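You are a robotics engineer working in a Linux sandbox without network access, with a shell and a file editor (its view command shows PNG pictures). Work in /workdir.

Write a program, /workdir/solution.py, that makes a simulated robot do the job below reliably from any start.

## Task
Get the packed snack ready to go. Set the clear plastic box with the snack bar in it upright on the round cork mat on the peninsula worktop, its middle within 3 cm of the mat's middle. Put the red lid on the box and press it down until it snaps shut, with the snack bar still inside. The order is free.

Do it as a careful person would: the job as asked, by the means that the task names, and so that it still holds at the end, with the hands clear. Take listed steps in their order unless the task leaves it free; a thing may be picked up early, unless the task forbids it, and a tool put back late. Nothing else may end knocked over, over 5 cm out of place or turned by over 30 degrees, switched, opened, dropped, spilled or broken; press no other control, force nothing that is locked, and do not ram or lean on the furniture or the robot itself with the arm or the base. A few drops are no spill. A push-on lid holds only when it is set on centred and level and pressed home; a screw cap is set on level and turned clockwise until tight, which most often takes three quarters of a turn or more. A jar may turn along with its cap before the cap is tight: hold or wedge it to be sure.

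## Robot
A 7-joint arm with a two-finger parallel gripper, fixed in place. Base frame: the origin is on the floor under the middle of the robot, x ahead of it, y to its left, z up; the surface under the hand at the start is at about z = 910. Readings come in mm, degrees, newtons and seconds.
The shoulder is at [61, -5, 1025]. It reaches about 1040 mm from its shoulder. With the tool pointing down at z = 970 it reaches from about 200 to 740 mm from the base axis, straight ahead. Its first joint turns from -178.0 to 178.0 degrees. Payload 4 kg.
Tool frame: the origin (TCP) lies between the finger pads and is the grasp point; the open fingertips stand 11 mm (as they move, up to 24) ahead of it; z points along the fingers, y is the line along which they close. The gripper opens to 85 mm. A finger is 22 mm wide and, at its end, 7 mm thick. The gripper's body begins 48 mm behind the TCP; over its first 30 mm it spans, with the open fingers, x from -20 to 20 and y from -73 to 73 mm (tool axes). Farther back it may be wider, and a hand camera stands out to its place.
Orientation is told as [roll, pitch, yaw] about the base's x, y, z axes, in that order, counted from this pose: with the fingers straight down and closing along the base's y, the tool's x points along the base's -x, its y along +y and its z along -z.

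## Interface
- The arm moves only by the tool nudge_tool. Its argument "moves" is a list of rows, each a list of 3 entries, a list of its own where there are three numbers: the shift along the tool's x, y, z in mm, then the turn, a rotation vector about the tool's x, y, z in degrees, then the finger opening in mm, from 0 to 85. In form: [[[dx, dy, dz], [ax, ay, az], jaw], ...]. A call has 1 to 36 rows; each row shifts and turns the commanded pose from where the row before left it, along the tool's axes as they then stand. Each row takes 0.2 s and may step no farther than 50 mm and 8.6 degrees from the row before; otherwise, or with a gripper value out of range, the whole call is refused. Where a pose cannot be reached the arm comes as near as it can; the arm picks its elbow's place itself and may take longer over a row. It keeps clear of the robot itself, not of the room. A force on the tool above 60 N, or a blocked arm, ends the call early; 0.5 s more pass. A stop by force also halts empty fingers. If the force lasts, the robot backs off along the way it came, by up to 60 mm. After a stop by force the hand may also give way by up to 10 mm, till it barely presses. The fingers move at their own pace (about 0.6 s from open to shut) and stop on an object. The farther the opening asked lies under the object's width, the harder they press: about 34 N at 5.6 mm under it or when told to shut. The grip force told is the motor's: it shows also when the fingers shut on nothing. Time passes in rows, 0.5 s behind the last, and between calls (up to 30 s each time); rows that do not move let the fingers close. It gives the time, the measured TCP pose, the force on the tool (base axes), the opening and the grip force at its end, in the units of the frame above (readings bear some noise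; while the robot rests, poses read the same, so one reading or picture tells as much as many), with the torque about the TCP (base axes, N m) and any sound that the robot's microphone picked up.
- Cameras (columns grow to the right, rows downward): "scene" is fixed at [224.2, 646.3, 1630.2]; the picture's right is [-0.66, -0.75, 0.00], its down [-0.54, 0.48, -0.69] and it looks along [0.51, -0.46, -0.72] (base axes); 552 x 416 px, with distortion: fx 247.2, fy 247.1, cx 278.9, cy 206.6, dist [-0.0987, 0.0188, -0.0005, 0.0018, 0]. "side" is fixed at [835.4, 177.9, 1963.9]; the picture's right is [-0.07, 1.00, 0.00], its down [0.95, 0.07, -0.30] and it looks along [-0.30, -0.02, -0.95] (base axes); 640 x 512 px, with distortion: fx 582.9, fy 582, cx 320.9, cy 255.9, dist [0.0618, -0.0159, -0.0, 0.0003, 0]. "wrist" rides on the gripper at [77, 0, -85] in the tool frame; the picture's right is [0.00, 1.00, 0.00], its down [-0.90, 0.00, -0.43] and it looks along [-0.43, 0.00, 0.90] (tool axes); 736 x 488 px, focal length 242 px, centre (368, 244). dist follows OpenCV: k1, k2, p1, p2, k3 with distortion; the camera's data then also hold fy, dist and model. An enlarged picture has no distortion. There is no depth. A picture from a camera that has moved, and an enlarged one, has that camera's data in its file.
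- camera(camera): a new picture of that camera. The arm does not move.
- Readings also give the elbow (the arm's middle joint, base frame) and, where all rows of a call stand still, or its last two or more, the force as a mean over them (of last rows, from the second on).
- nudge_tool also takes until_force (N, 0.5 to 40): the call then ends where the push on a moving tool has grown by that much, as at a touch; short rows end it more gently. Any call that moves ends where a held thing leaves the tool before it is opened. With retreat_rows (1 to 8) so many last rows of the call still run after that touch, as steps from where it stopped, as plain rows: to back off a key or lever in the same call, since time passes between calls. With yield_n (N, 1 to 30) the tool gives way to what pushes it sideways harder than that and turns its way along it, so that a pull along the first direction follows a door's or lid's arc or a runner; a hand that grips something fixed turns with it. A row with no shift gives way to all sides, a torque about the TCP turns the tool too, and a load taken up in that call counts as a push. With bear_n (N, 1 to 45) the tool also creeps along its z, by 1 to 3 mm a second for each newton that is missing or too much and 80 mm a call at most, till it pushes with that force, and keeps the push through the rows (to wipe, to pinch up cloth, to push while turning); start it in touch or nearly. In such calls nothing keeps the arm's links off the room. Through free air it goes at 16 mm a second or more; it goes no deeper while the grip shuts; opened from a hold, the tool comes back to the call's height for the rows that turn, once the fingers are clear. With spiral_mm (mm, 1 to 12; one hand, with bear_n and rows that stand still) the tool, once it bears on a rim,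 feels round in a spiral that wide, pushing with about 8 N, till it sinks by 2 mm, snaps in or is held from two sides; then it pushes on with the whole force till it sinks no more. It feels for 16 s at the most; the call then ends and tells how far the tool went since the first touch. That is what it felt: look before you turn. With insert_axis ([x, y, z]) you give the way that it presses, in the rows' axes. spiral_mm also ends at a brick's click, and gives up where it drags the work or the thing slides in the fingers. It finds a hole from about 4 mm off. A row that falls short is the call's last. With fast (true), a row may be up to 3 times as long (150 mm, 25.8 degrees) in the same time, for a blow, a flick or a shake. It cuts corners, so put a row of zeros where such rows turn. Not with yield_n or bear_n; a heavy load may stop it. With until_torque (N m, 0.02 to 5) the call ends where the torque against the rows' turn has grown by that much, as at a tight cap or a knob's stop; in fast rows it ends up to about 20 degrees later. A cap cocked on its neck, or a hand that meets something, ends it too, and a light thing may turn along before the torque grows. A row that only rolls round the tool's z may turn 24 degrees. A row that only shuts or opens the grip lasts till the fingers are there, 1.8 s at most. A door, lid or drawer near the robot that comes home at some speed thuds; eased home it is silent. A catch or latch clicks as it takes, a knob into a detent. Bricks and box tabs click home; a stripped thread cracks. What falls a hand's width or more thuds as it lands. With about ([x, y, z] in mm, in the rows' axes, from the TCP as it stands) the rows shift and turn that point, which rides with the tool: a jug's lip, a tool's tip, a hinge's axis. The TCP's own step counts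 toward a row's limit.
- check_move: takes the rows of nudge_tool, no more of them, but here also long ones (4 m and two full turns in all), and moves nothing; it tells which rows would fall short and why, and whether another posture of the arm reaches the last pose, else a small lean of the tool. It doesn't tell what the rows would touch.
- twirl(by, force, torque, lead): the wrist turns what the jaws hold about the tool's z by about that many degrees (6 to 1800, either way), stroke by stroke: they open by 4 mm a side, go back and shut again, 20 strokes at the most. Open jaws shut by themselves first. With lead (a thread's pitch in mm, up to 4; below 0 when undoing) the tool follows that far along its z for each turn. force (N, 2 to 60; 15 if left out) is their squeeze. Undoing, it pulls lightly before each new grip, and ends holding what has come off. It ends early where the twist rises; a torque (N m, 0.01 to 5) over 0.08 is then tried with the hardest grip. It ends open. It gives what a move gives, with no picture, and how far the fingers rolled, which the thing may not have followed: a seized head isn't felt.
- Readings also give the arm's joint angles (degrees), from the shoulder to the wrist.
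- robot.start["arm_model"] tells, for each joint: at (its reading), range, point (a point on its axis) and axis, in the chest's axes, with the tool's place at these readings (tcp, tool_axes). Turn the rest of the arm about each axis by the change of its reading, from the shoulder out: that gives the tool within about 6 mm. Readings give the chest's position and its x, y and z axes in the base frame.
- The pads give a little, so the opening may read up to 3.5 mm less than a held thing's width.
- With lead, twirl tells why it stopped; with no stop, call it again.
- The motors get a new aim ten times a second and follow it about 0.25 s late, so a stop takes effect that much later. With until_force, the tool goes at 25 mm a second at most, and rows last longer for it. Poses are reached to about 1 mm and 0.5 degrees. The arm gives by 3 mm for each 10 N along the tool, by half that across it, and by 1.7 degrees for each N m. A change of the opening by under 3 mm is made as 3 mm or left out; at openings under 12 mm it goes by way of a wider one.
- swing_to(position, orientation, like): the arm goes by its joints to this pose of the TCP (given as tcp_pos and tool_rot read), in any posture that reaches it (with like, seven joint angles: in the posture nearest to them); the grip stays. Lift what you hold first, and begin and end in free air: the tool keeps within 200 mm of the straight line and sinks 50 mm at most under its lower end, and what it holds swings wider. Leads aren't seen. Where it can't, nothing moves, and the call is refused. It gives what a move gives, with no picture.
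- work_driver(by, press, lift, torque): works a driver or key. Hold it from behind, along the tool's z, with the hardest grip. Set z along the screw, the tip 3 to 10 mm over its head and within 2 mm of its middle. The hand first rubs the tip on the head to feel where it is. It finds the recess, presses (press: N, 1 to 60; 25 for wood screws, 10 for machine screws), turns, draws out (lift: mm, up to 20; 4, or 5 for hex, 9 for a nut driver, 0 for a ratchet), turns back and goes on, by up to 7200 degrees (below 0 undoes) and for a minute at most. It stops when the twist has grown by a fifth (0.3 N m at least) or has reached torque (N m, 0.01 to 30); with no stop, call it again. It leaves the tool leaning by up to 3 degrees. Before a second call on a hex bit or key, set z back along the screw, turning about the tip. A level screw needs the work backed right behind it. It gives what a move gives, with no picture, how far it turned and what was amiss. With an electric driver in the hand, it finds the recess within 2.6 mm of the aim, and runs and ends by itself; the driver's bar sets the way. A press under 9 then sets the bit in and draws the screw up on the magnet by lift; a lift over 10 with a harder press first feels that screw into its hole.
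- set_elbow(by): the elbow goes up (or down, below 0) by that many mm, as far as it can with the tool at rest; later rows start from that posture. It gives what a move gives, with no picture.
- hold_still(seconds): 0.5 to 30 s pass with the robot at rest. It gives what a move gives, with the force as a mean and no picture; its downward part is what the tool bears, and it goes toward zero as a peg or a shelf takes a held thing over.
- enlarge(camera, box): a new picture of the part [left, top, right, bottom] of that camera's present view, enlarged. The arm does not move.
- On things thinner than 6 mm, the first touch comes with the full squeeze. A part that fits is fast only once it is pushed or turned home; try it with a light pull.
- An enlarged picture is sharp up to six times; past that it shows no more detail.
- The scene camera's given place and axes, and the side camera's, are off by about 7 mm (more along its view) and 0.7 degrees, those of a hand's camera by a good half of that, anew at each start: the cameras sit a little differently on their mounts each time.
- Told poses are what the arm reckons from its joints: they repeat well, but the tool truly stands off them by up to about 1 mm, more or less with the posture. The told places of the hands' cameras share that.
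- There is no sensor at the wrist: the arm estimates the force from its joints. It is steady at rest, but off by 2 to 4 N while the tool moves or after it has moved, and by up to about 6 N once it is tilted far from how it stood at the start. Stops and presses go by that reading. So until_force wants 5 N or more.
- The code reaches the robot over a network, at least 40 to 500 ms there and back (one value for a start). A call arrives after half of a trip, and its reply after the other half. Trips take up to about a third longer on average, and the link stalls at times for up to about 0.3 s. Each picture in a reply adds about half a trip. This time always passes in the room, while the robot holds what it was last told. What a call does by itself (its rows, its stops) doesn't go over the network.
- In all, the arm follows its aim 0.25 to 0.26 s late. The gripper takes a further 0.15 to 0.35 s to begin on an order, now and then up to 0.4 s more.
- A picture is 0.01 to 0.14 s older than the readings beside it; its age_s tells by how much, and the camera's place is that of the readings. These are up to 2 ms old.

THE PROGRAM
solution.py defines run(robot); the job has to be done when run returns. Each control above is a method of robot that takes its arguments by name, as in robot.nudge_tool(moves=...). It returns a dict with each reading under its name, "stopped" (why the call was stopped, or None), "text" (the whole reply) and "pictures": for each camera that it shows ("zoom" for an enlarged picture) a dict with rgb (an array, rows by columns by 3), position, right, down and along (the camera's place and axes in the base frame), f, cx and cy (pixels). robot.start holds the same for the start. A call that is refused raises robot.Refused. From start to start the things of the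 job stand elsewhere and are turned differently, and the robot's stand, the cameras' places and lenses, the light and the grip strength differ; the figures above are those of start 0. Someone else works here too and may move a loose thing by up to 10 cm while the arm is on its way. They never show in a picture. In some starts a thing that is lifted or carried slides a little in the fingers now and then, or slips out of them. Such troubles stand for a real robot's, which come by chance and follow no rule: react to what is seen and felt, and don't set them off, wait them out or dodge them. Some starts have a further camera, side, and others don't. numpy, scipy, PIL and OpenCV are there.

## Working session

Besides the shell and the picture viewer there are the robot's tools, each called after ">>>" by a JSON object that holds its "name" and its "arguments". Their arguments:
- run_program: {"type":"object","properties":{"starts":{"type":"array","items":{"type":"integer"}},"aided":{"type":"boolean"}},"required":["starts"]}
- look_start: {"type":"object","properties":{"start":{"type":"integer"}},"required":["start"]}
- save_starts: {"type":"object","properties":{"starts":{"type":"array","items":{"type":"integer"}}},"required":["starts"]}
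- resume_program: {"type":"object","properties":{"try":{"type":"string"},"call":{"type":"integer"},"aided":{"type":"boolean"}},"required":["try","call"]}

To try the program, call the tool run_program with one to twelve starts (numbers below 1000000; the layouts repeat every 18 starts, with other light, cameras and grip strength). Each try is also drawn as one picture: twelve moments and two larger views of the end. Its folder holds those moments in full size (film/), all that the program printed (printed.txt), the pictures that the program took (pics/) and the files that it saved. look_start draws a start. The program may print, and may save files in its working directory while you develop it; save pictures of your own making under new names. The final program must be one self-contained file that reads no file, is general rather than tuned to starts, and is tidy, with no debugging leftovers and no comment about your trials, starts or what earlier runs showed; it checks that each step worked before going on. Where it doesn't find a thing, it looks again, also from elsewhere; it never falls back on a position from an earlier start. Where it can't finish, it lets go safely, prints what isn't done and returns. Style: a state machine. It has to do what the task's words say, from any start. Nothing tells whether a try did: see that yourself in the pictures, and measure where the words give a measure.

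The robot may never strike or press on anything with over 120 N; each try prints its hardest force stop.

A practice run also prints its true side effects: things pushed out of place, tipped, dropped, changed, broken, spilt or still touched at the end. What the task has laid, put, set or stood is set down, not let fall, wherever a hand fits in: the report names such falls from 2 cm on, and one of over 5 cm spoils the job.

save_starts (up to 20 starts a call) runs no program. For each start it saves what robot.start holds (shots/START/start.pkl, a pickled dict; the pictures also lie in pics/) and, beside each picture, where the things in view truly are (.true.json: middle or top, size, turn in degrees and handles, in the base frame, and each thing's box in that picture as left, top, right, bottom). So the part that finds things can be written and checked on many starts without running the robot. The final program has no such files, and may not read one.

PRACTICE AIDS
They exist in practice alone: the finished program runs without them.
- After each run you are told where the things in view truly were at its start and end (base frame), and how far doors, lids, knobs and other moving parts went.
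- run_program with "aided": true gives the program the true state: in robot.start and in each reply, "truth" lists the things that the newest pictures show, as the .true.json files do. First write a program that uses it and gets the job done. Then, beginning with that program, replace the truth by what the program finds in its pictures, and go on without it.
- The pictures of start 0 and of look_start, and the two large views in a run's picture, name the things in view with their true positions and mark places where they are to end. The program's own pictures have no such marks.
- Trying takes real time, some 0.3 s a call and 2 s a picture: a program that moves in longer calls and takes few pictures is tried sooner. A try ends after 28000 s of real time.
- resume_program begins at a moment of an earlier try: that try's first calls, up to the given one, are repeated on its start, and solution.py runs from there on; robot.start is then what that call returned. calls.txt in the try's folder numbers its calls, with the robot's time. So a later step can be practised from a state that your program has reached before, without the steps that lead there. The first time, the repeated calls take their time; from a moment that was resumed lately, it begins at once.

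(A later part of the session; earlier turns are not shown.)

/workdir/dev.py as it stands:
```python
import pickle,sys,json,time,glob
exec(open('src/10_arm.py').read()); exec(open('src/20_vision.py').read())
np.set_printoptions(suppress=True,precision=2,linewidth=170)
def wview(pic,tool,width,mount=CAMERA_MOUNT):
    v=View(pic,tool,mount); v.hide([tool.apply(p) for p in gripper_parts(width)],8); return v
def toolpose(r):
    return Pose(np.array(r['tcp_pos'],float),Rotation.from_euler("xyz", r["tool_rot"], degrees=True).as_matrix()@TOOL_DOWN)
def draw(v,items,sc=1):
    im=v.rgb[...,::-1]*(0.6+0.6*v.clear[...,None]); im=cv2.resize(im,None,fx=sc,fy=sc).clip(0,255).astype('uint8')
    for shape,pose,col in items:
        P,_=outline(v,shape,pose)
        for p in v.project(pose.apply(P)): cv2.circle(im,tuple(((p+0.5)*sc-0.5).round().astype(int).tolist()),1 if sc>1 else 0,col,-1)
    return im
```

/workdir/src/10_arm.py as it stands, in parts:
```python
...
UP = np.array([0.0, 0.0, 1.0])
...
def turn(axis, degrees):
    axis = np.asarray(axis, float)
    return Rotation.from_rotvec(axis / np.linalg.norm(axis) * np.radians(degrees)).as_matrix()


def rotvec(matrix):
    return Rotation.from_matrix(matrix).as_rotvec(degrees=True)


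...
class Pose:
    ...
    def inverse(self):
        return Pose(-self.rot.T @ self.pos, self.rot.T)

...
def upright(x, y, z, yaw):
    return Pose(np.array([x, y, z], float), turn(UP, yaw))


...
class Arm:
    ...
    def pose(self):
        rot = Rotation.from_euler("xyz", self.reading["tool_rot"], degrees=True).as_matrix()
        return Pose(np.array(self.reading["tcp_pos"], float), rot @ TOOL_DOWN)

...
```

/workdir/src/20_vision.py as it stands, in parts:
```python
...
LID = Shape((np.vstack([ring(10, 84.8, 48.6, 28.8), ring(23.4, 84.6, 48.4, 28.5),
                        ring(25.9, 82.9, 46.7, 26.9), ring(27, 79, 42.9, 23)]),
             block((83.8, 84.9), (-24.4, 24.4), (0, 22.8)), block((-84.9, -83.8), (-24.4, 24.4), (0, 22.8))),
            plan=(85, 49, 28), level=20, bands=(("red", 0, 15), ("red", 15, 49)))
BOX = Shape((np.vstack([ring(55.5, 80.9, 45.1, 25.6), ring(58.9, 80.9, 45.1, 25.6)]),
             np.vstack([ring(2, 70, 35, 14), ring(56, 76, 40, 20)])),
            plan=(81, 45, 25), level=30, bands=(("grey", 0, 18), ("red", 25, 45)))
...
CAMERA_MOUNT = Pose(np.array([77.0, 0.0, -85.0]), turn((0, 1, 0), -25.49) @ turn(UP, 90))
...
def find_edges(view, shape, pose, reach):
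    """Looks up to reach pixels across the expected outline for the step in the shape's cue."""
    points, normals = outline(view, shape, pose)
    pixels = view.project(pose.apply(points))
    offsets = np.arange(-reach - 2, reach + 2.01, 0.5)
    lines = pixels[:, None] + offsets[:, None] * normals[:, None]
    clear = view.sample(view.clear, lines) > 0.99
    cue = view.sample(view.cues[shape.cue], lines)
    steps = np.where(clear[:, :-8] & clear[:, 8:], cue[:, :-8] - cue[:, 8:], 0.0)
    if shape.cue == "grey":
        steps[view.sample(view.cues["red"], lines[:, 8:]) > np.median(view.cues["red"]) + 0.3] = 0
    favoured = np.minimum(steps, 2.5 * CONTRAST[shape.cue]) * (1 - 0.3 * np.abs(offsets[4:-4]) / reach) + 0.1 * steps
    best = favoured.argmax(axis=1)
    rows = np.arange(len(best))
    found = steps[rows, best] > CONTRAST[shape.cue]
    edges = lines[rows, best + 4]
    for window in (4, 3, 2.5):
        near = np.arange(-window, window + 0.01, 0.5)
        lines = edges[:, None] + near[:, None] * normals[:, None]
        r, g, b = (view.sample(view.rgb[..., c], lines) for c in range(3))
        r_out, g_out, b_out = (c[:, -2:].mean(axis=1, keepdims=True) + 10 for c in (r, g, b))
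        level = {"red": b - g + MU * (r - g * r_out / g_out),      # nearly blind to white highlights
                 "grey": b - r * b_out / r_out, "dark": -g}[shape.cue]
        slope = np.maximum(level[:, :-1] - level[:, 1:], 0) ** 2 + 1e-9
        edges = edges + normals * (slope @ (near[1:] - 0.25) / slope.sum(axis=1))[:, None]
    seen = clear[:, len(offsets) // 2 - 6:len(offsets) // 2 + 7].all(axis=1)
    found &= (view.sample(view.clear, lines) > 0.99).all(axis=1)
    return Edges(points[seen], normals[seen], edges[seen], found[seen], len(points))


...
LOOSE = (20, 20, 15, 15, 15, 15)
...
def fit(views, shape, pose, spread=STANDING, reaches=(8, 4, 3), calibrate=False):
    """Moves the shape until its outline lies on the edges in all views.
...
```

View /workdir/pics/a.png

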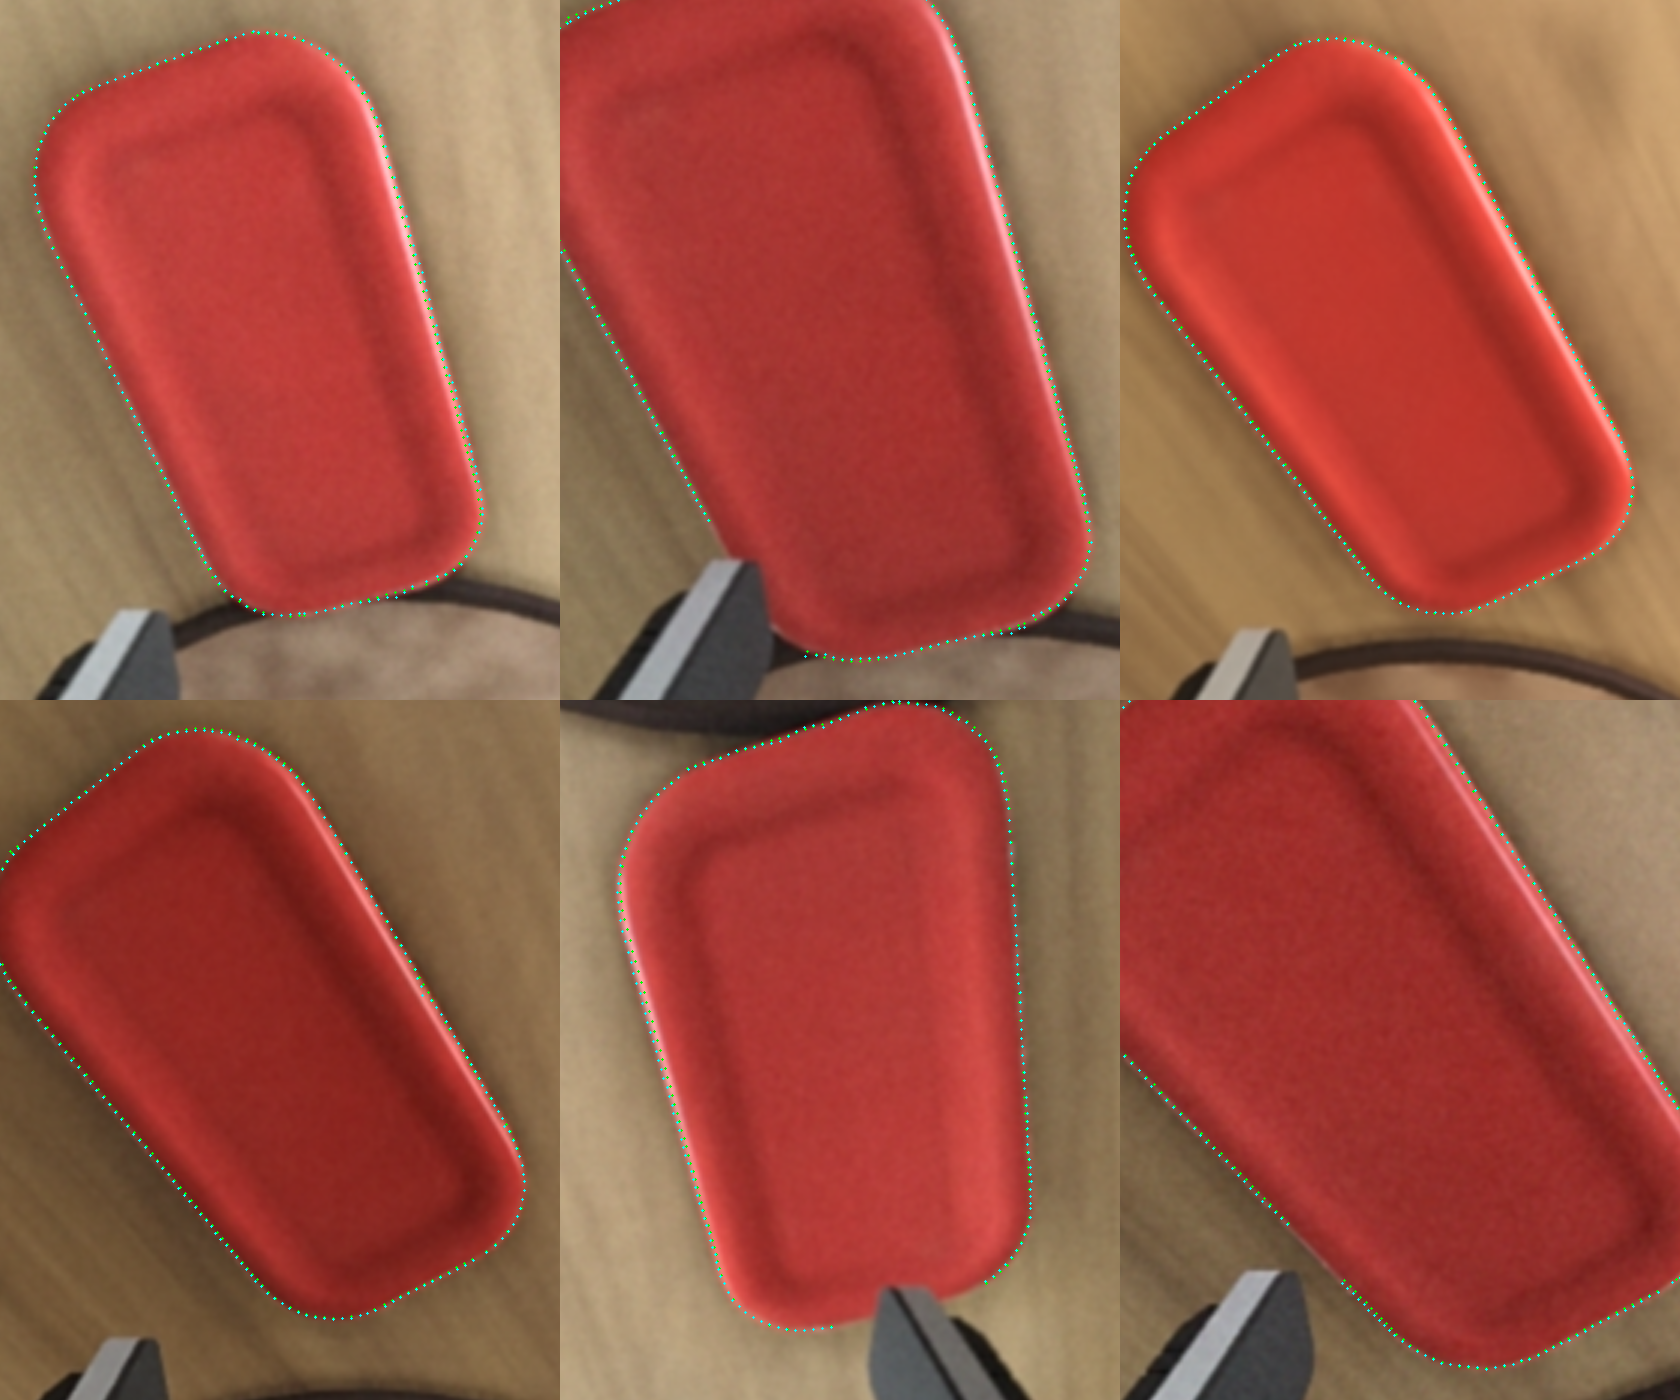

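```bash
cd /workdir && sed -i 's/^MU = 0.2\n//; /^MU = 0.2$/d; s/b - g + MU \* /b - g + 0.25 * /' src/20_vision.py && cat > t5.py <<'EOF'
exec(open('dev.py').read())
lp,bp,X=pickle.load(open('ba_B.pkl','rb'))
for sub in ([0,1,2,3,4],[0,3],[1,2,3],[1,4],[1,2,4]):
  print(sub)
  for s in (1,2,7,10,15):
    A=pickle.load(open(f'runs/010_start{s}/data.pkl','rb'))
    D=[d for d in A if d['tag']=='box']
    T={t['name']:t for d in A for t in d['truth']}
    V=[wview(D[i]['pic'],Pose(D[i]['pos'],D[i]['rot']),85) for i in sub]
    t0=time.time()
    r=fit(V,BOX,upright(*T['food box']['centre'][:2],910,90),reaches=(16,8,4,3),calibrate=True)
    t=time.time()-t0
    d=CAMERA_MOUNT.inverse()@V[0].mount
    L=[]
    for e in [d for d in A if d['tag']=='lid'][1:2]:
        q=fit([wview(e['pic'],Pose(e['pos'],e['rot']),85,V[0].mount)],LID,upright(*T['lid']['centre'][:2],910,90),LOOSE)
        L=np.r_[q.pose.pos-[*T['lid']['centre'][:2],910],rotvec(q.pose.rot@turn(UP,-90))]
    print(' ',s,np.r_[d.pos,rotvec(d.rot)]-X[s][:6],r.pose.pos[:2]-T['food box']['centre'][:2],'%.2f %.2f %.2fs'%(r.pose.yaw-90,r.support,t),L)
EOF
python t5.py
```

```text
[0, 1, 2, 3, 4]
  1 [ 0.17 -0.8  -0.22 -0.18 -0.14  0.58] [0.05 0.16] 0.17 1.00 0.18s [-0.04 -0.17  0.27  0.1  -0.    0.12]
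  2 [ 0.06 -0.16  0.11 -0.02 -0.02  0.12] [-0.54  0.17] -0.09 1.00 0.18s [ 0.    0.82  0.22 -0.14 -0.19 -0.16]
  7 [ 0.27  0.16  0.22  0.06  0.01 -0.39] [-0.43  0.02] -0.15 1.00 0.18s [-0.28  0.47  0.41 -0.56 -0.12 -0.12]
  10 [-0.76  0.22  0.39  0.07  0.18  0.11] [-0.17 -0.23] -0.01 1.00 0.17s [-0.37  0.25  0.03 -0.77  0.1  -0.22]
  15 [ 0.02 -1.05  0.46 -0.23 -0.03  0.21] [-0.26  0.35] 0.14 1.00 0.17s [ 0.42  0.77 -0.18 -0.35 -0.27  0.13]
[0, 3]
  1 [ 1.27 -0.21 -0.27  0.01 -0.47  0.55] [0.16 0.18] 0.04 1.00 0.08s [-0.15 -0.29  0.61 -0.19 -0.21  0.01]
  2 [-0.09 -0.5   0.07 -0.11  0.09 -0.09] [-0.72  0.32] 0.17 1.00 0.05s [-0.02  0.99  0.19 -0.04 -0.24  0.08]
  7 [-0.17  0.12 -0.14 -0.01  0.13 -0.47] [-0.51  0.06] -0.04 1.00 0.05s [-0.17  0.5   0.73 -0.48 -0.08  0.01]
  10 [-1.97 -1.24  0.6  -0.31  0.55  0.07] [-0.36 -0.41] 0.13 1.00 0.05s [-0.33  0.44 -0.61 -0.3   0.26 -0.03]
  15 [ 0.41 -1.03  0.5  -0.24 -0.11  0.26] [-0.25  0.2 ] 0.05 1.00 0.05s [ 0.31  0.83 -0.18 -0.36 -0.34  0.05]
[1, 2, 3]
  1 [ 0.37 -0.46 -0.12 -0.09 -0.19  0.31] [-0.09  0.27] 0.42 1.00 0.08s [ 0.12  0.03  0.35 -0.05 -0.09  0.35]
  2 [-0.11 -0.37  0.09 -0.09  0.04  0.08] [-0.56  0.15] -0.02 1.00 0.08s [ 0.03  0.88  0.19 -0.06 -0.19 -0.1 ]
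  7 [-0.41 -0.05  0.3   0.04  0.18 -0.07] [-0.17 -0.02] -0.33 1.00 0.08s [-0.43  0.25  0.06 -0.4   0.12 -0.33]
  10 [-0.83 -0.32  0.16 -0.09  0.23  0.08] [-0.19 -0.29] 0.07 1.00 0.07s [-0.46  0.27  0.14 -0.61  0.08 -0.17]
  15 [-0.09 -1.27  0.42 -0.3   0.02  0.16] [-0.34  0.37] 0.20 1.00 0.08s [ 0.42  0.84 -0.18 -0.28 -0.28  0.2 ]
[1, 4]
  1 [ 1.25 -0.28 -0.26 -0.06 -0.34  0.62] [-0.41 -0.25] 0.07 1.00 0.05s [-0.45  0.04  0.53 -0.06 -0.12  0.01]
  2 [-0.14 -0.53  0.28 -0.08  0.07 -0.11] [-0.55  0.24] 0.16 1.00 0.05s [ 0.08  0.88 -0.03 -0.09 -0.25  0.08]
  7 [ 0.8   0.37  0.99  0.18 -0.07 -0.59] [-0.69  0.23] -0.02 1.00 0.05s [-0.29  0.74 -0.22 -0.73 -0.23  0.03]
  10 [ 0.23 -0.93  0.47 -0.12 -0.   -0.27] [-0.1  -0.43] 0.29 1.00 0.05s [-0.55  0.14 -0.11 -0.67 -0.27  0.03]
  15 [ 1.99 -0.37  0.55 -0.05 -0.53  0.05] [-0.71  0.24] 0.06 1.00 0.05s [ 0.28  0.85  0.18 -0.75 -0.63  0.05]
[1, 2, 4]
  1 [-0.2  -0.47 -0.45 -0.15 -0.04  0.83] [0.04 0.03] -0.00 1.00 0.07s [-0.12 -0.14  0.45  0.16  0.19 -0.05]
  2 [-0.52 -0.67  0.15 -0.12  0.14 -0.03] [-0.38  0.23] 0.12 1.00 0.07s [ 0.13  0.76  0.   -0.01 -0.18  0.04]
  7 [ 0.28 -0.22  0.67  0.02  0.01 -0.47] [-0.36  0.14] -0.03 1.00 0.07s [-0.27  0.47 -0.1  -0.54 -0.18 -0.04]
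  10 [-0.36 -0.58  0.52 -0.06  0.1  -0.09] [-0.06 -0.18] 0.18 1.00 0.07s [-0.41  0.15 -0.18 -0.69 -0.08 -0.08]
  15 [ 0.86 -0.06  0.69  0.   -0.32  0.33] [-0.43  0.56] -0.08 1.00 0.07s [ 0.52  0.79 -0.09 -0.65 -0.35 -0.09]
```

```bash
cd /workdir && cat lib.py | head -80; cat e4.py | head -70; sed -n 1,80p runs/006_start2/printed.txt | cut -c1-260
```

```text
import numpy as np, cv2
from scipy.spatial.transform import Rotation as Rot
R0=np.diag([-1.,1.,-1.])
def rot_of(rpy): return Rot.from_euler('xyz',rpy,degrees=True).as_matrix()@R0
def rpy_of(R): return Rot.from_matrix(R@R0).as_euler('xyz',degrees=True)
class Arm:
    def __init__(s,robot):
        s.r=robot; s.last=robot.start; s.jaw=85. if robot.start['width']>80 else 0.
    @property
    def p(s): return np.array(s.last['tcp_pos'],float)
    @property
    def R(s): return rot_of(s.last['tool_rot'])
    def rows(s,p0,R0_,p1,R1,jaw,step=40.,ang=8.):
        rv=Rot.from_matrix(R0_.T@R1).as_rotvec()
        n=int(max(1,np.ceil(np.linalg.norm(p1-p0)/step),np.ceil(np.degrees(np.linalg.norm(rv))/ang)))
        out=[];R=R0_
        for i in range(n):
            out.append([(R.T@(p1-p0)/n).tolist(),np.degrees(rv/n).tolist(),float(jaw)])
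            R=R@Rot.from_rotvec(rv/n).as_matrix()
        return out
    def go(s,p=None,R=None,jaw=None,step=40.,ang=8.,show=True,**kw):
        if jaw is not None: s.jaw=jaw
        p=s.p if p is None else np.array(p,float)
        R=s.R if R is None else R
        rows=s.rows(s.p,s.R,p,R,s.jaw,step,ang)
        for i in range(0,len(rows),36):
            s.last=s.r.nudge_tool(moves=rows[i:i+36],**kw)
            if s.last['stopped']: break
        if show: s.show(f'go {np.round(p,1)}')
        return s.last
    def show(s,tag=''):
        l=s.last
        print(tag,'|',l['time_s'],l['tcp_pos'],l['tool_rot'],'F',l['contact_force'],'T',l['ft_torque'],'w',l['width'],l['gripper_force'],(l['stopped'] or '')[:60],{k:v for k,v in l.items() if k not in('time_s','tcp_pos','tool_rot','contact_force','ft_torque','width','gripper_force','joint angles','stopped','text','pictures','elbow','chest position','chest axes','truth','arm_model') and not k.startswith('joints allow')})
class Kin:
    def __init__(s,start):
        m=start['arm_model']; c=np.array(start['chest position']); A=np.array(start['chest axes']).T
        s.at=np.array(m['at']); s.lim=np.array(m['range'])
        s.pt=np.array(m['point'])@A.T+c; s.ax=np.array(m['axis'])@A.T; s.ax/=np.linalg.norm(s.ax,axis=1)[:,None]
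        s.tcp=A@np.array(m['tcp'])+c; s.R=A@np.array(m['tool_axes']).T
    def fk(s,q):
        R=np.eye(3);t=np.zeros(3);pts=[];axs=[]
        Rs=Rot.from_rotvec(s.ax*np.radians(q-s.at)[:,None]).as_matrix()
        for i in range(7):
            pts.append(R@s.pt[i]+t);axs.append(R@s.ax[i])
            t=t+R@(s.pt[i]-Rs[i]@s.pt[i]);R=R@Rs[i]
        return R@s.tcp+t,R@s.R,np.array(pts),np.array(axs)
    def ik(s,p,R,q0,iters=60,margin=3,pref=None):
        q=np.array(q0,float)
        for it in range(iters):
            p1,R1,pts,axs=s.fk(q)
            e=np.r_[p-p1,300*Rot.from_matrix(R@R1.T).as_rotvec()]
            J=np.vstack([np.cross(axs,p1-pts).T,300*axs.T])
            Ji=J.T@np.linalg.inv(J@J.T+100*np.eye(6))
            dq=Ji@e
            if pref is not None and it<iters-10:
                g=np.zeros(7); g[2]=np.radians(pref-q[2])*0.5
                dq+=g-Ji@J@g
            dq*=min(1,0.4/np.abs(dq).max())
            q=np.clip(q+np.degrees(dq),s.lim[:,0]+margin,s.lim[:,1]-margin)
        return q,np.linalg.norm(e)
    def best(s,p,R):
        b=None
        az=np.degrees(np.arctan2(p[1],p[0]-60))
        for q5,q6,q7 in [(0,80,0),(0,80,120),(0,80,-120),(70,60,0),(-70,60,0),(0,-40,0),(70,60,120),(-70,60,-120),(70,60,-120),(-70,60,120)]:
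            q,e=s.ik(p,R,[az,30,0,80,q5,q6,q7],pref=0)
            m=np.minimum(q-s.lim[:,0],s.lim[:,1]-q).min()
            c=e*10-min(m,40)+abs(q[2])*0.3+abs(q[4])*0.1
            if b is None or c<b[0]: b=(c,q,e)
        return b[1],b[2]
def frame(z,x):
    z=np.array(z,float);z/=np.linalg.norm(z);x=np.array(x,float);x=x-z*(x@z);x/=np.linalg.norm(x)
    return np.c_[x,np.cross(z,x),z]
def swing(a,k,p,R):
    q,e=k.best(np.array(p,float),R)
    print('ik',q.round(),round(e,1))
    a.last=a.r.swing_to(position=list(map(float,p)),orientation=rpy_of(R).tolist(),like=q.tolist()); a.show('swing')
def zoom_at(robot,cam,pic,P,half):
    d=np.array(P)-pic['position']; z=d@pic['along']
    u=pic['cx']+pic['f']*(d@pic['right'])/z; v=pic['cy']+pic['f']*(d@pic['down'])/z
    H,W=pic['rgb'].shape[:2]; hv=half*H/W
def run(robot):
    a=Arm(robot); k=Kin(robot.start)
    sc=robot.start['pictures']['scene']
    R=rot_of([0,0,90])
    B=np.array([544.,310,0]); M=np.array([577.,0,0]); L=np.array([544.,-310,0])
    swing(a,k,B+[-42,0,1080],R)
    r=robot.camera(camera='wrist'); truth(r,'food box')
    a.go(B+[-42,0,1010],R,jaw=34)
    r=robot.camera(camera='wrist')
    a.go(B+[-42,0,977],R,step=10)
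    a.go(jaw=0);a.go()
    r=robot.camera(camera='wrist'); truth(r,'food box')
    a.go(B+[-42,0,1000],R,step=5)
    r=robot.camera(camera='wrist'); truth(r,'food box')
    zoom_at(robot,'scene',sc,B+[-20,0,980],50)
    a.go(M+[-42,0,1000],R,step=20)
    r=robot.camera(camera='wrist'); truth(r,'food box')
    a.go(M+[-42,0,975],R,step=2,until_force=5)
    r=robot.camera(camera='wrist'); truth(r,'food box')
    a.go(jaw=34);a.go()
    a.go(M+[-42,0,1040],R,step=15)
    r=robot.camera(camera='wrist'); truth(r,'food box')
    box=np.array([t for t in r['truth'] if t['name']=='food box'][0]['centre'])
    a.go(L+[-43,0,1040],R,jaw=30)
    r=robot.camera(camera='wrist')
    a.go(L+[-43,0,970],R)
    fine(a,L+[-43,0,957.8],R,2)
    a.go(jaw=0);a.go()
    r=robot.camera(camera='wrist'); truth(r,'lid')
    g=a.p-L
    a.go(L+[-43,0,1040],R,step=10)
    p=np.array([box[0]+g[0],box[1]+g[1],1040])
    a.go(p,R,step=20)
    r=robot.camera(camera='wrist'); truth(r,'lid','food box')
    p[2]=1028
    fine(a,p,R,2)
    r=robot.camera(camera='wrist'); truth(r,'lid','food box')
    p[2]=990
    a.go(p,R,step=1.5,until_force=5)
    r=robot.camera(camera='wrist'); truth(r,'lid','food box')
    zoom_at(robot,'scene',sc,M+[0,0,970],40)
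    a.go(jaw=30);a.go()
    p[2]=1040
    a.go(p,R,step=10)
    r=robot.camera(camera='wrist'); truth(r,'lid','food box')
    zoom_at(robot,'scene',sc,M+[0,0,970],40)
    a.go([box[0],box[1],1020],R,jaw=0);a.go()
    a.go([box[0],box[1],985],R,step=1.5,until_force=5)
    for i in range(14):
        a.last=robot.nudge_tool(moves=[[[0,0,1.5],[0,0,0],0]]); a.show('push')
        if a.last['contact_force'][2]>45: break
    a.go([box[0],box[1],1060],R,jaw=0)
    r=robot.camera(camera='wrist'); truth(r,'lid','food box')
    zoom_at(robot,'scene',sc,M+[0,0,970],40)
ik [  35.   32.    0.   56.   -0.   92. -125.] 0.0
swing | 14.2 [502.3, 309.6, 1079.9] [0.0, 0.0, 90.1] F [-0.6, -0.1, 0.4] T [-0.04, 0.03, 0.17] w 85.1 0.1  {}
   TRUE food box [544.0, 310.0, 940.0] 90.0 0 [910.0, 971.0] [162.0, 90.0, 61.0]
go [ 502.  310. 1010.] | 15.7 [501.7, 310.5, 1009.9] [0.2, 0.2, 90.1] F [-1.0, -0.8, 0.1] T [0.11, -0.15, 0.12] w 34.4 0.0  {}
go [502. 310. 977.] | 17.2 [501.7, 310.2, 977.0] [-0.2, -0.1, 90.1] F [-0.3, -0.2, 0.7] T [-0.03, -0.16, 0.09] w 34.4 0.0  {}
go [501.7 310.2 977. ] | 18.5 [502.3, 310.3, 978.3] [-0.8, -0.1, 90.0] F [0.5, 0.0, 2.5] T [-0.05, -0.47, 0.08] w 8.1 36.0  {'mean force': [-0.03, -0.09, 1.52]}
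go [502.3 310.3 978.3] | 19.3 [502.3, 310.3, 978.3] [-0.8, -0.1, 90.0] F [0.6, 0.1, 2.8] T [0.0, -0.52, 0.08] w 8.1 35.7  {'mean force': [0.55, 0.12, 2.79]}
   TRUE food box [543.0, 310.0, 941.0] 90.0 1 [910.0, 972.0] [162.0, 90.0, 61.0]
go [ 502.  310. 1000.] | 20.9 [501.9, 309.9, 998.8] [0.5, -0.1, 89.6] F [-1.1, 1.0, -1.3] T [-0.26, -0.21, -0.02] w 7.0 35.8  {}
   TRUE food box [540.0, 310.0, 957.0] 90.0 7 [921.0, 992.0] [162.0, 90.0, 61.0]
go [ 535.    0. 1000.] | 24.8 [536.3, -1.4, 999.9] [0.3, 0.1, 90.1] F [-1.5, 0.4, -1.9] T [-0.02, -0.05, -0.04] w 7.0 35.6  {}
   TRUE food box [575.0, -2.0, 958.0] 90.0 7 [922.0, 994.0] [162.0, 90.0, 61.0]
go [535.   0. 975.] | 27.0 [536.1, -0.2, 990.6] [-0.5, -0.1, 90.0] F [-1.0, 0.8, -1.1] T [-0.13, 0.02, -0.03] w 7.0 36.3 stopped in row 8: the force on the tool changed by as much a {'stopped in row 8': "the force on the tool changed by as much as was asked; t
   TRUE food box [575.0, 0.0, 950.0] 90.0 5 [915.0, 984.0] [162.0, 90.0, 61.0]
go [ 5.361e+02 -2.000e-01  9.906e+02] | 28.2 [536.3, -0.2, 990.5] [-0.1, 0.2, 90.0] F [-1.0, 0.6, -0.3] T [-0.13, -0.01, 0.03] w 34.0 0.0  {'mean force': [-0.95, 0.55, -0.45]}
go [ 5.363e+02 -2.000e-01  9.905e+02] | 28.9 [536.3, -0.2, 990.5] [-0.1, 0.2, 90.0] F [-1.0, 0.5, -0.3] T [-0.13, -0.01, 0.03] w 34.0 0.1  {'mean force': [-0.96, 0.54, -0.27]}
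go [ 535.    0. 1040.] | 30.3 [534.9, -0.4, 1040.7] [0.0, -0.2, 90.1] F [-0.1, -0.3, -0.1] T [-0.03, 0.14, 0.05] w 34.0 0.1  {}
   TRUE food box [574.0, -1.0, 946.0] 90.0 0 [916.0, 977.0] [162.0, 90.0, 61.0]
go [ 501. -310. 1040.] | 32.5 [500.3, -310.2, 1038.6] [0.1, -0.5, 90.1] F [-1.0, -0.6, -0.8] T [0.0, -0.05, 0.11] w 30.0 0.1  {}
go [ 501. -310.  970.] | 33.5 [501.2, -310.1, 970.2] [-0.2, 0.2, 90.0] F [-1.1, 1.0, 0.5] T [-0.24, -0.19, 0.1] w 30.0 0.1  {}
fine 1 [ 501.  -310.   957.8] | 35.0 [501.5, -310.2, 958.0] [0.5, 0.2, 90.0] F [-0.2, 1.2, 0.8] T [-0.31, -0.03, 0.1] w 30.0 0.0  {}
go [ 501.5 -310.2  958. ] | 36.2 [501.4, -310.2, 958.1] [0.5, 0.2, 90.0] F [-0.2, 1.2, 0.8] T [-0.32, -0.05, 0.11] w 11.8 36.1  {'mean force': [-0.25, 1.15, 0.87]}
go [ 501.4 -310.2  958.1] | 36.9 [501.5, -310.3, 958.1] [0.5, 0.2, 90.0] F [0.0, 1.1, 0.9] T [-0.28, -0.04, 0.08] w 11.8 35.6  {'mean force': [-0.21, 1.13, 1.03]}
   TRUE lid [544.0, -310.0, 928.0] 90.0 0 [920.0, 937.0] [170.0, 98.0, 17.0]
go [ 501. -310. 1040.] | 39.3 [499.9, -310.6, 1040.7] [-0.3, -0.4, 90.0] F [-1.1, 0.5, -1.6] T [-0.1, -0.17, 0.02] w 11.8 35.8  {}
go [ 531.5   -1.3 1040. ] | 43.1 [532.5, -1.6, 1037.8] [0.2, 0.1, 90.0] F [-0.4, -0.6, -0.1] T [0.01, -0.08, 0.16] w 11.8 35.8  {}
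   TRUE food box [574.0, -1.0, 946.0] 90.0 0 [916.0, 977.0] [162.0, 90.0, 61.0]
   TRUE lid [575.0, -1.0, 1008.0] 90.0 0 [999.0, 1017.0] [170.0, 98.0, 17.0]
fine 1 [ 531.5   -1.3 1028. ] | 44.6 [532.1, -1.5, 1028.3] [-0.2, -0.3, 90.0] F [-0.7, -0.6, 0.9] T [-0.02, -0.18, 0.11] w 11.8 36.1  {}
   TRUE food box [574.0, -1.0, 946.0] 90.0 0 [916.0, 977.0] [162.0, 90.0, 61.0]
   TRUE lid [575.0, -1.0, 999.0] 90.0 1 [989.0, 1009.0] [170.0, 98.0, 17.0]
go [531.5  -1.3 990. ] | 47.8 [531.4, -1.7, 1013.7] [-0.1, -0.1, 89.7] F [-0.9, -1.3, 1.4] T [0.2, -0.16, 0.08] w 11.8 35.8 stopped in row 13: the force on the tool changed by as much  {'stopped in row 13': "the force on the tool changed by as much as was aske
   TRUE food box [574.0, -1.0, 946.0] 90.0 0 [916.0, 977.0] [162.0, 90.0, 61.0]
   TRUE lid [574.0, -1.0, 984.0] 90.0 1 [974.0, 994.0] [170.0, 98.0, 17.0]
go [ 531.4   -1.7 1013.7] | 49.1 [531.4, -1.7, 1014.0] [-0.1, -0.1, 89.7] F [-0.8, -1.4, 1.7] T [0.2, -0.15, 0.1] w 30.0 0.0  {'mean force': [-0.82, -1.46, 1.61]}
go [ 531.4   -1.7 1014. ] | 49.9 [531.4, -1.7, 1014.0] [-0.1, -0.1, 89.7] F [-0.8, -1.5, 1.6] T [0.22, -0.16, 0.1] w 30.0 0.1  {'mean force': [-0.84, -1.46, 1.71]}
go [ 531.5   -1.3 1040. ] | 51.0 [531.1, -1.3, 1040.1] [0.2, 0.1, 90.2] F [-0.4, -1.0, 0.2] T [0.24, -0.11, 0.03] w 30.0 0.0  {}
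   TRUE food box [574.0, -1.0, 946.0] 90.0 0 [916.0, 977.0] [162.0, 90.0, 61.0]
   TRUE lid [574.0, -1.0, 977.0] 90.0 0 [968.0, 985.0] [170.0, 98.0, 17.0]
go [ 5.74e+02 -1.00e+00  1.02e+03] | 52.1 [575.2, -0.9, 1020.2] [-0.2, -0.1, 89.7] F [-1.3, -0.1, 0.2] T [-0.11, -0.16, 0.21] w 0.0 28.5  {}
go [ 5.7520e+02 -9.0000e-01  1.0202e+03] | 52.9 [574.7, -0.8, 1019.9] [-0.3, -0.1, 89.7] F [-1.1, 0.2, 0.0] T [-0.14, -0.13, 0.18] w 0.0 28.5  {'mean force': [-1.08, 0.12, 0.04]}
go [574.  -1. 985.] | 56.2 [575.2, -0.6, 1005.0] [-0.3, 0.0, 90.1] F [-0.7, 0.2, 1.6] T [-0.11, -0.08, 0.16] w 0.0 25.9 stopped in row 14: the force on the tool changed by as much  {'stopped in row 14': "the force on the tool changed by as much as was asked; t
push | 56.9 [574.9, -0.7, 1004.9] [-0.5, 0.0, 90.1] F [0.0, 0.8, 4.0] T [-0.08, -0.09, 0.17] w 0.0 26.3  {}
push | 57.7 [575.1, -0.8, 1004.8] [-0.4, 0.0, 90.0] F [-1.1, 0.2, 5.8] T [-0.06, -0.05, 0.16] w 0.0 25.4  {}
push | 58.4 [575.3, -0.8, 1004.7] [-0.5, 0.0, 90.0] F [-1.4, 0.2, 7.3] T [-0.09, -0.05, 0.16] w 0.0 26.0  {}
push | 59.1 [575.4, -0.9, 1004.6] [-0.7, 0.0, 90.1] F [-0.9, 0.7, 10.2] T [-0.07, -0.07, 0.16] w 0.0 26.0  {}
push | 59.9 [575.4, -1.0, 1004.5] [-0.7, 0.0, 90.1] F [-1.0, 0.8, 11.9] T [-0.07, -0.05, 0.15] w 0.0 25.4  {}
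push | 60.6 [575.4, -1.1, 1004.3] [-0.8, 0.0, 90.1] F [-1.7, 0.8, 14.8] T [-0.07, -0.05, 0.18] w 0.0 25.6  {}
push | 61.4 [575.5, -1.1, 1004.2] [-0.9, 0.0, 90.1] F [-2.0, 0.8, 16.3] T [-0.07, -0.02, 0.19] w 0.0 25.8  {}
push | 62.1 [575.6, -1.1, 1004.1] [-0.9, -0.1, 90.1] F [-2.2, 0.8, 17.7] T [-0.06, -0.01, 0.18] w 0.0 25.8  {}
push | 62.9 [575.1, -0.8, 1003.1] [-1.0, 0.0, 90.1] F [-2.7, 0.6, 19.2] T [-0.07, -0.05, 0.21] w 0.0 26.3  {'heard': 'snap'}
push | 63.6 [575.2, -0.8, 1003.1] [-1.0, 0.0, 90.1] F [-3.2, 0.8, 20.9] T [-0.08, -0.04, 0.2] w 0.0 26.2  {}
push | 64.4 [575.3, -0.9, 1003.0] [-1.1, -0.1, 90.1] F [-3.9, 0.8, 23.9] T [-0.08, -0.01, 0.19] w 0.0 25.9  {}
push | 65.1 [575.5, -0.9, 1003.0] [-1.1, -0.1, 90.1] F [-4.2, 0.8, 25.4] T [-0.07, 0.01, 0.19] w 0.0 26.3  {}
push | 65.9 [576.0, -1.1, 1002.9] [-1.2, -0.1, 90.1] F [-5.0, 0.9, 28.5] T [-0.07, 0.04, 0.19] w 0.0 25.5  {}
push | 66.6 [576.1, -1.1, 1002.9] [-1.3, 0.0, 90.1] F [-4.8, -0.1, 29.9] T [-0.1, 0.02, 0.21] w 0.0 25.7  {}
go [ 5.74e+02 -1.00e+00  1.06e+03] | 67.5 [573.4, -1.1, 1041.3] [1.1, -0.1, 90.1] F [0.1, -0.9, 0.4] T [0.06, 0.09, 0.15] w 0.0 28.9  {}
   TRUE food box [574.0, -1.0, 946.0] 90.0 0 [916.0, 977.0] [162.0, 90.0, 61.0]
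   TRUE lid [574.0, -1.0, 975.0] 90.0 0 [967.0, 984.0] [170.0, 98.0, 17.0]
```

```bash
cd /workdir && cat e7.py; cut -c1-240 runs/009_start7/printed.txt | head -60
```

```text
def get(r,n): return [t for t in r['truth'] if t['name']==n][0]
def run(robot):
    np.set_printoptions(suppress=True,precision=1)
    a=Arm(robot); k=Kin(robot.start)
    R=rot_of([0,0,90])
    B=np.array(get(robot.start,'food box')['centre']);B[2]=0
    Rl=Rot.from_euler('y',-12,degrees=True).as_matrix()@R
    swing(a,k,B+[-43,0,1020],Rl)
    a.go(jaw=36,show=False)
    for th in [7,7,7,7]:
        r=robot.camera(camera='wrist'); t=get(r,'food box'); L=np.array(t['centre']);L[2]=0
        Y=Rot.from_euler('z',t['yaw']-90,degrees=True).as_matrix()
        Rl=Y@Rot.from_euler('y',-th,degrees=True).as_matrix()@R
        p=L+Y@[-42,0,968]
        a.go(p+[0,0,40],Rl,show=False); a.go(p,Rl,show=False,step=15)
        a.go(jaw=0,show=False);a.go(show=False)
        a.go(p+[0,0,20],Rl,step=4,show=False)
        print('==',th,a.last['width'])
        for i in range(6):
            a.go(p+[-100*((i+1)%2),0,20],Rl,step=12,show=False)
            try:
                t=get(a.last,'food box')
                print('  ',a.last['time_s'],a.last['width'],np.array(t['centre'])-a.p,t['yaw'],t['tilt'],(a.last['stopped'] or '')[:50],a.last.get('heard',''))
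            except Exception as e: print(e)
            if a.last['stopped']: break
        if not a.last['stopped']: a.go(p,Rl,step=2,until_force=5,show=False)
        a.go(jaw=36,show=False);a.go(show=False)
        a.go(a.p*[1,1,0]+[0,0,1020],Rl,show=False)
ik [  51.   24.    0.   82.   10.   67. -145.] 0.0
swing | 2.8 [416.9, 369.4, 1020.1] [-12.2, -0.1, 90.1] F [1.9, -0.4, -0.4] T [0.06, -0.03, 0.06] w 85.3 0.0  {}
== 7 7.2
   14.0 7.2 [ 42.4   0.1 -26.2] 90.0 1  
   16.6 7.2 [ 42.1  -0.1 -26.3] 90.0 0  
   19.1 7.2 [ 42.2  -0.3 -26.9] 90.0 1  
   21.6 7.2 [ 42.1  -0.4 -26.5] 90.0 0  
   24.1 7.2 [ 41.9   0.2 -26.6] 90.0 1  
   26.8 7.2 [ 42.5   0.  -26.4] 90.0 1  
== 7 7.2
   42.5 7.2 [ 41.8  -0.8 -27.3] 90.0 1  
   45.1 7.2 [ 42.   -0.8 -28. ] 90.0 1  
   47.7 7.2 [ 41.8   0.1 -27.7] 90.0 0  
   50.2 7.2 [ 42.2  -0.9 -28. ] 90.0 1  
   52.8 7.2 [ 42.3  -0.5 -28. ] 90.0 1  
   55.4 7.2 [ 41.9  -0.6 -27.3] 90.0 1  
== 7 7.2
   71.1 7.2 [ 42.1  -1.2 -27.7] 89.0 0  
   73.6 7.2 [ 41.9  -1.7 -27.3] 89.0 1  
   76.2 7.2 [ 42.   -1.7 -27.6] 89.0 1  
   78.7 7.2 [ 42.   -2.  -27.7] 89.0 0  
   81.2 7.2 [ 42.7  -1.8 -27.1] 89.0 0  
   83.8 7.2 [ 42.   -2.4 -27. ] 89.0 1  
== 7 7.2
   99.5 7.2 [ 42.3  -0.5 -27.6] 89.0 1  
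   102.0 7.2 [ 42.8  -0.1 -27.5] 89.0 1  
   104.5 7.2 [ 42.1  -0.7 -27.7] 89.0 1  
   107.1 7.2 [ 41.7   0.1 -28.2] 89.0 1  
   109.6 7.2 [ 42.7  -0.3 -27.9] 89.0 1  
   112.1 7.2 [ 41.9  -0.2 -27.8] 89.0 0  
```

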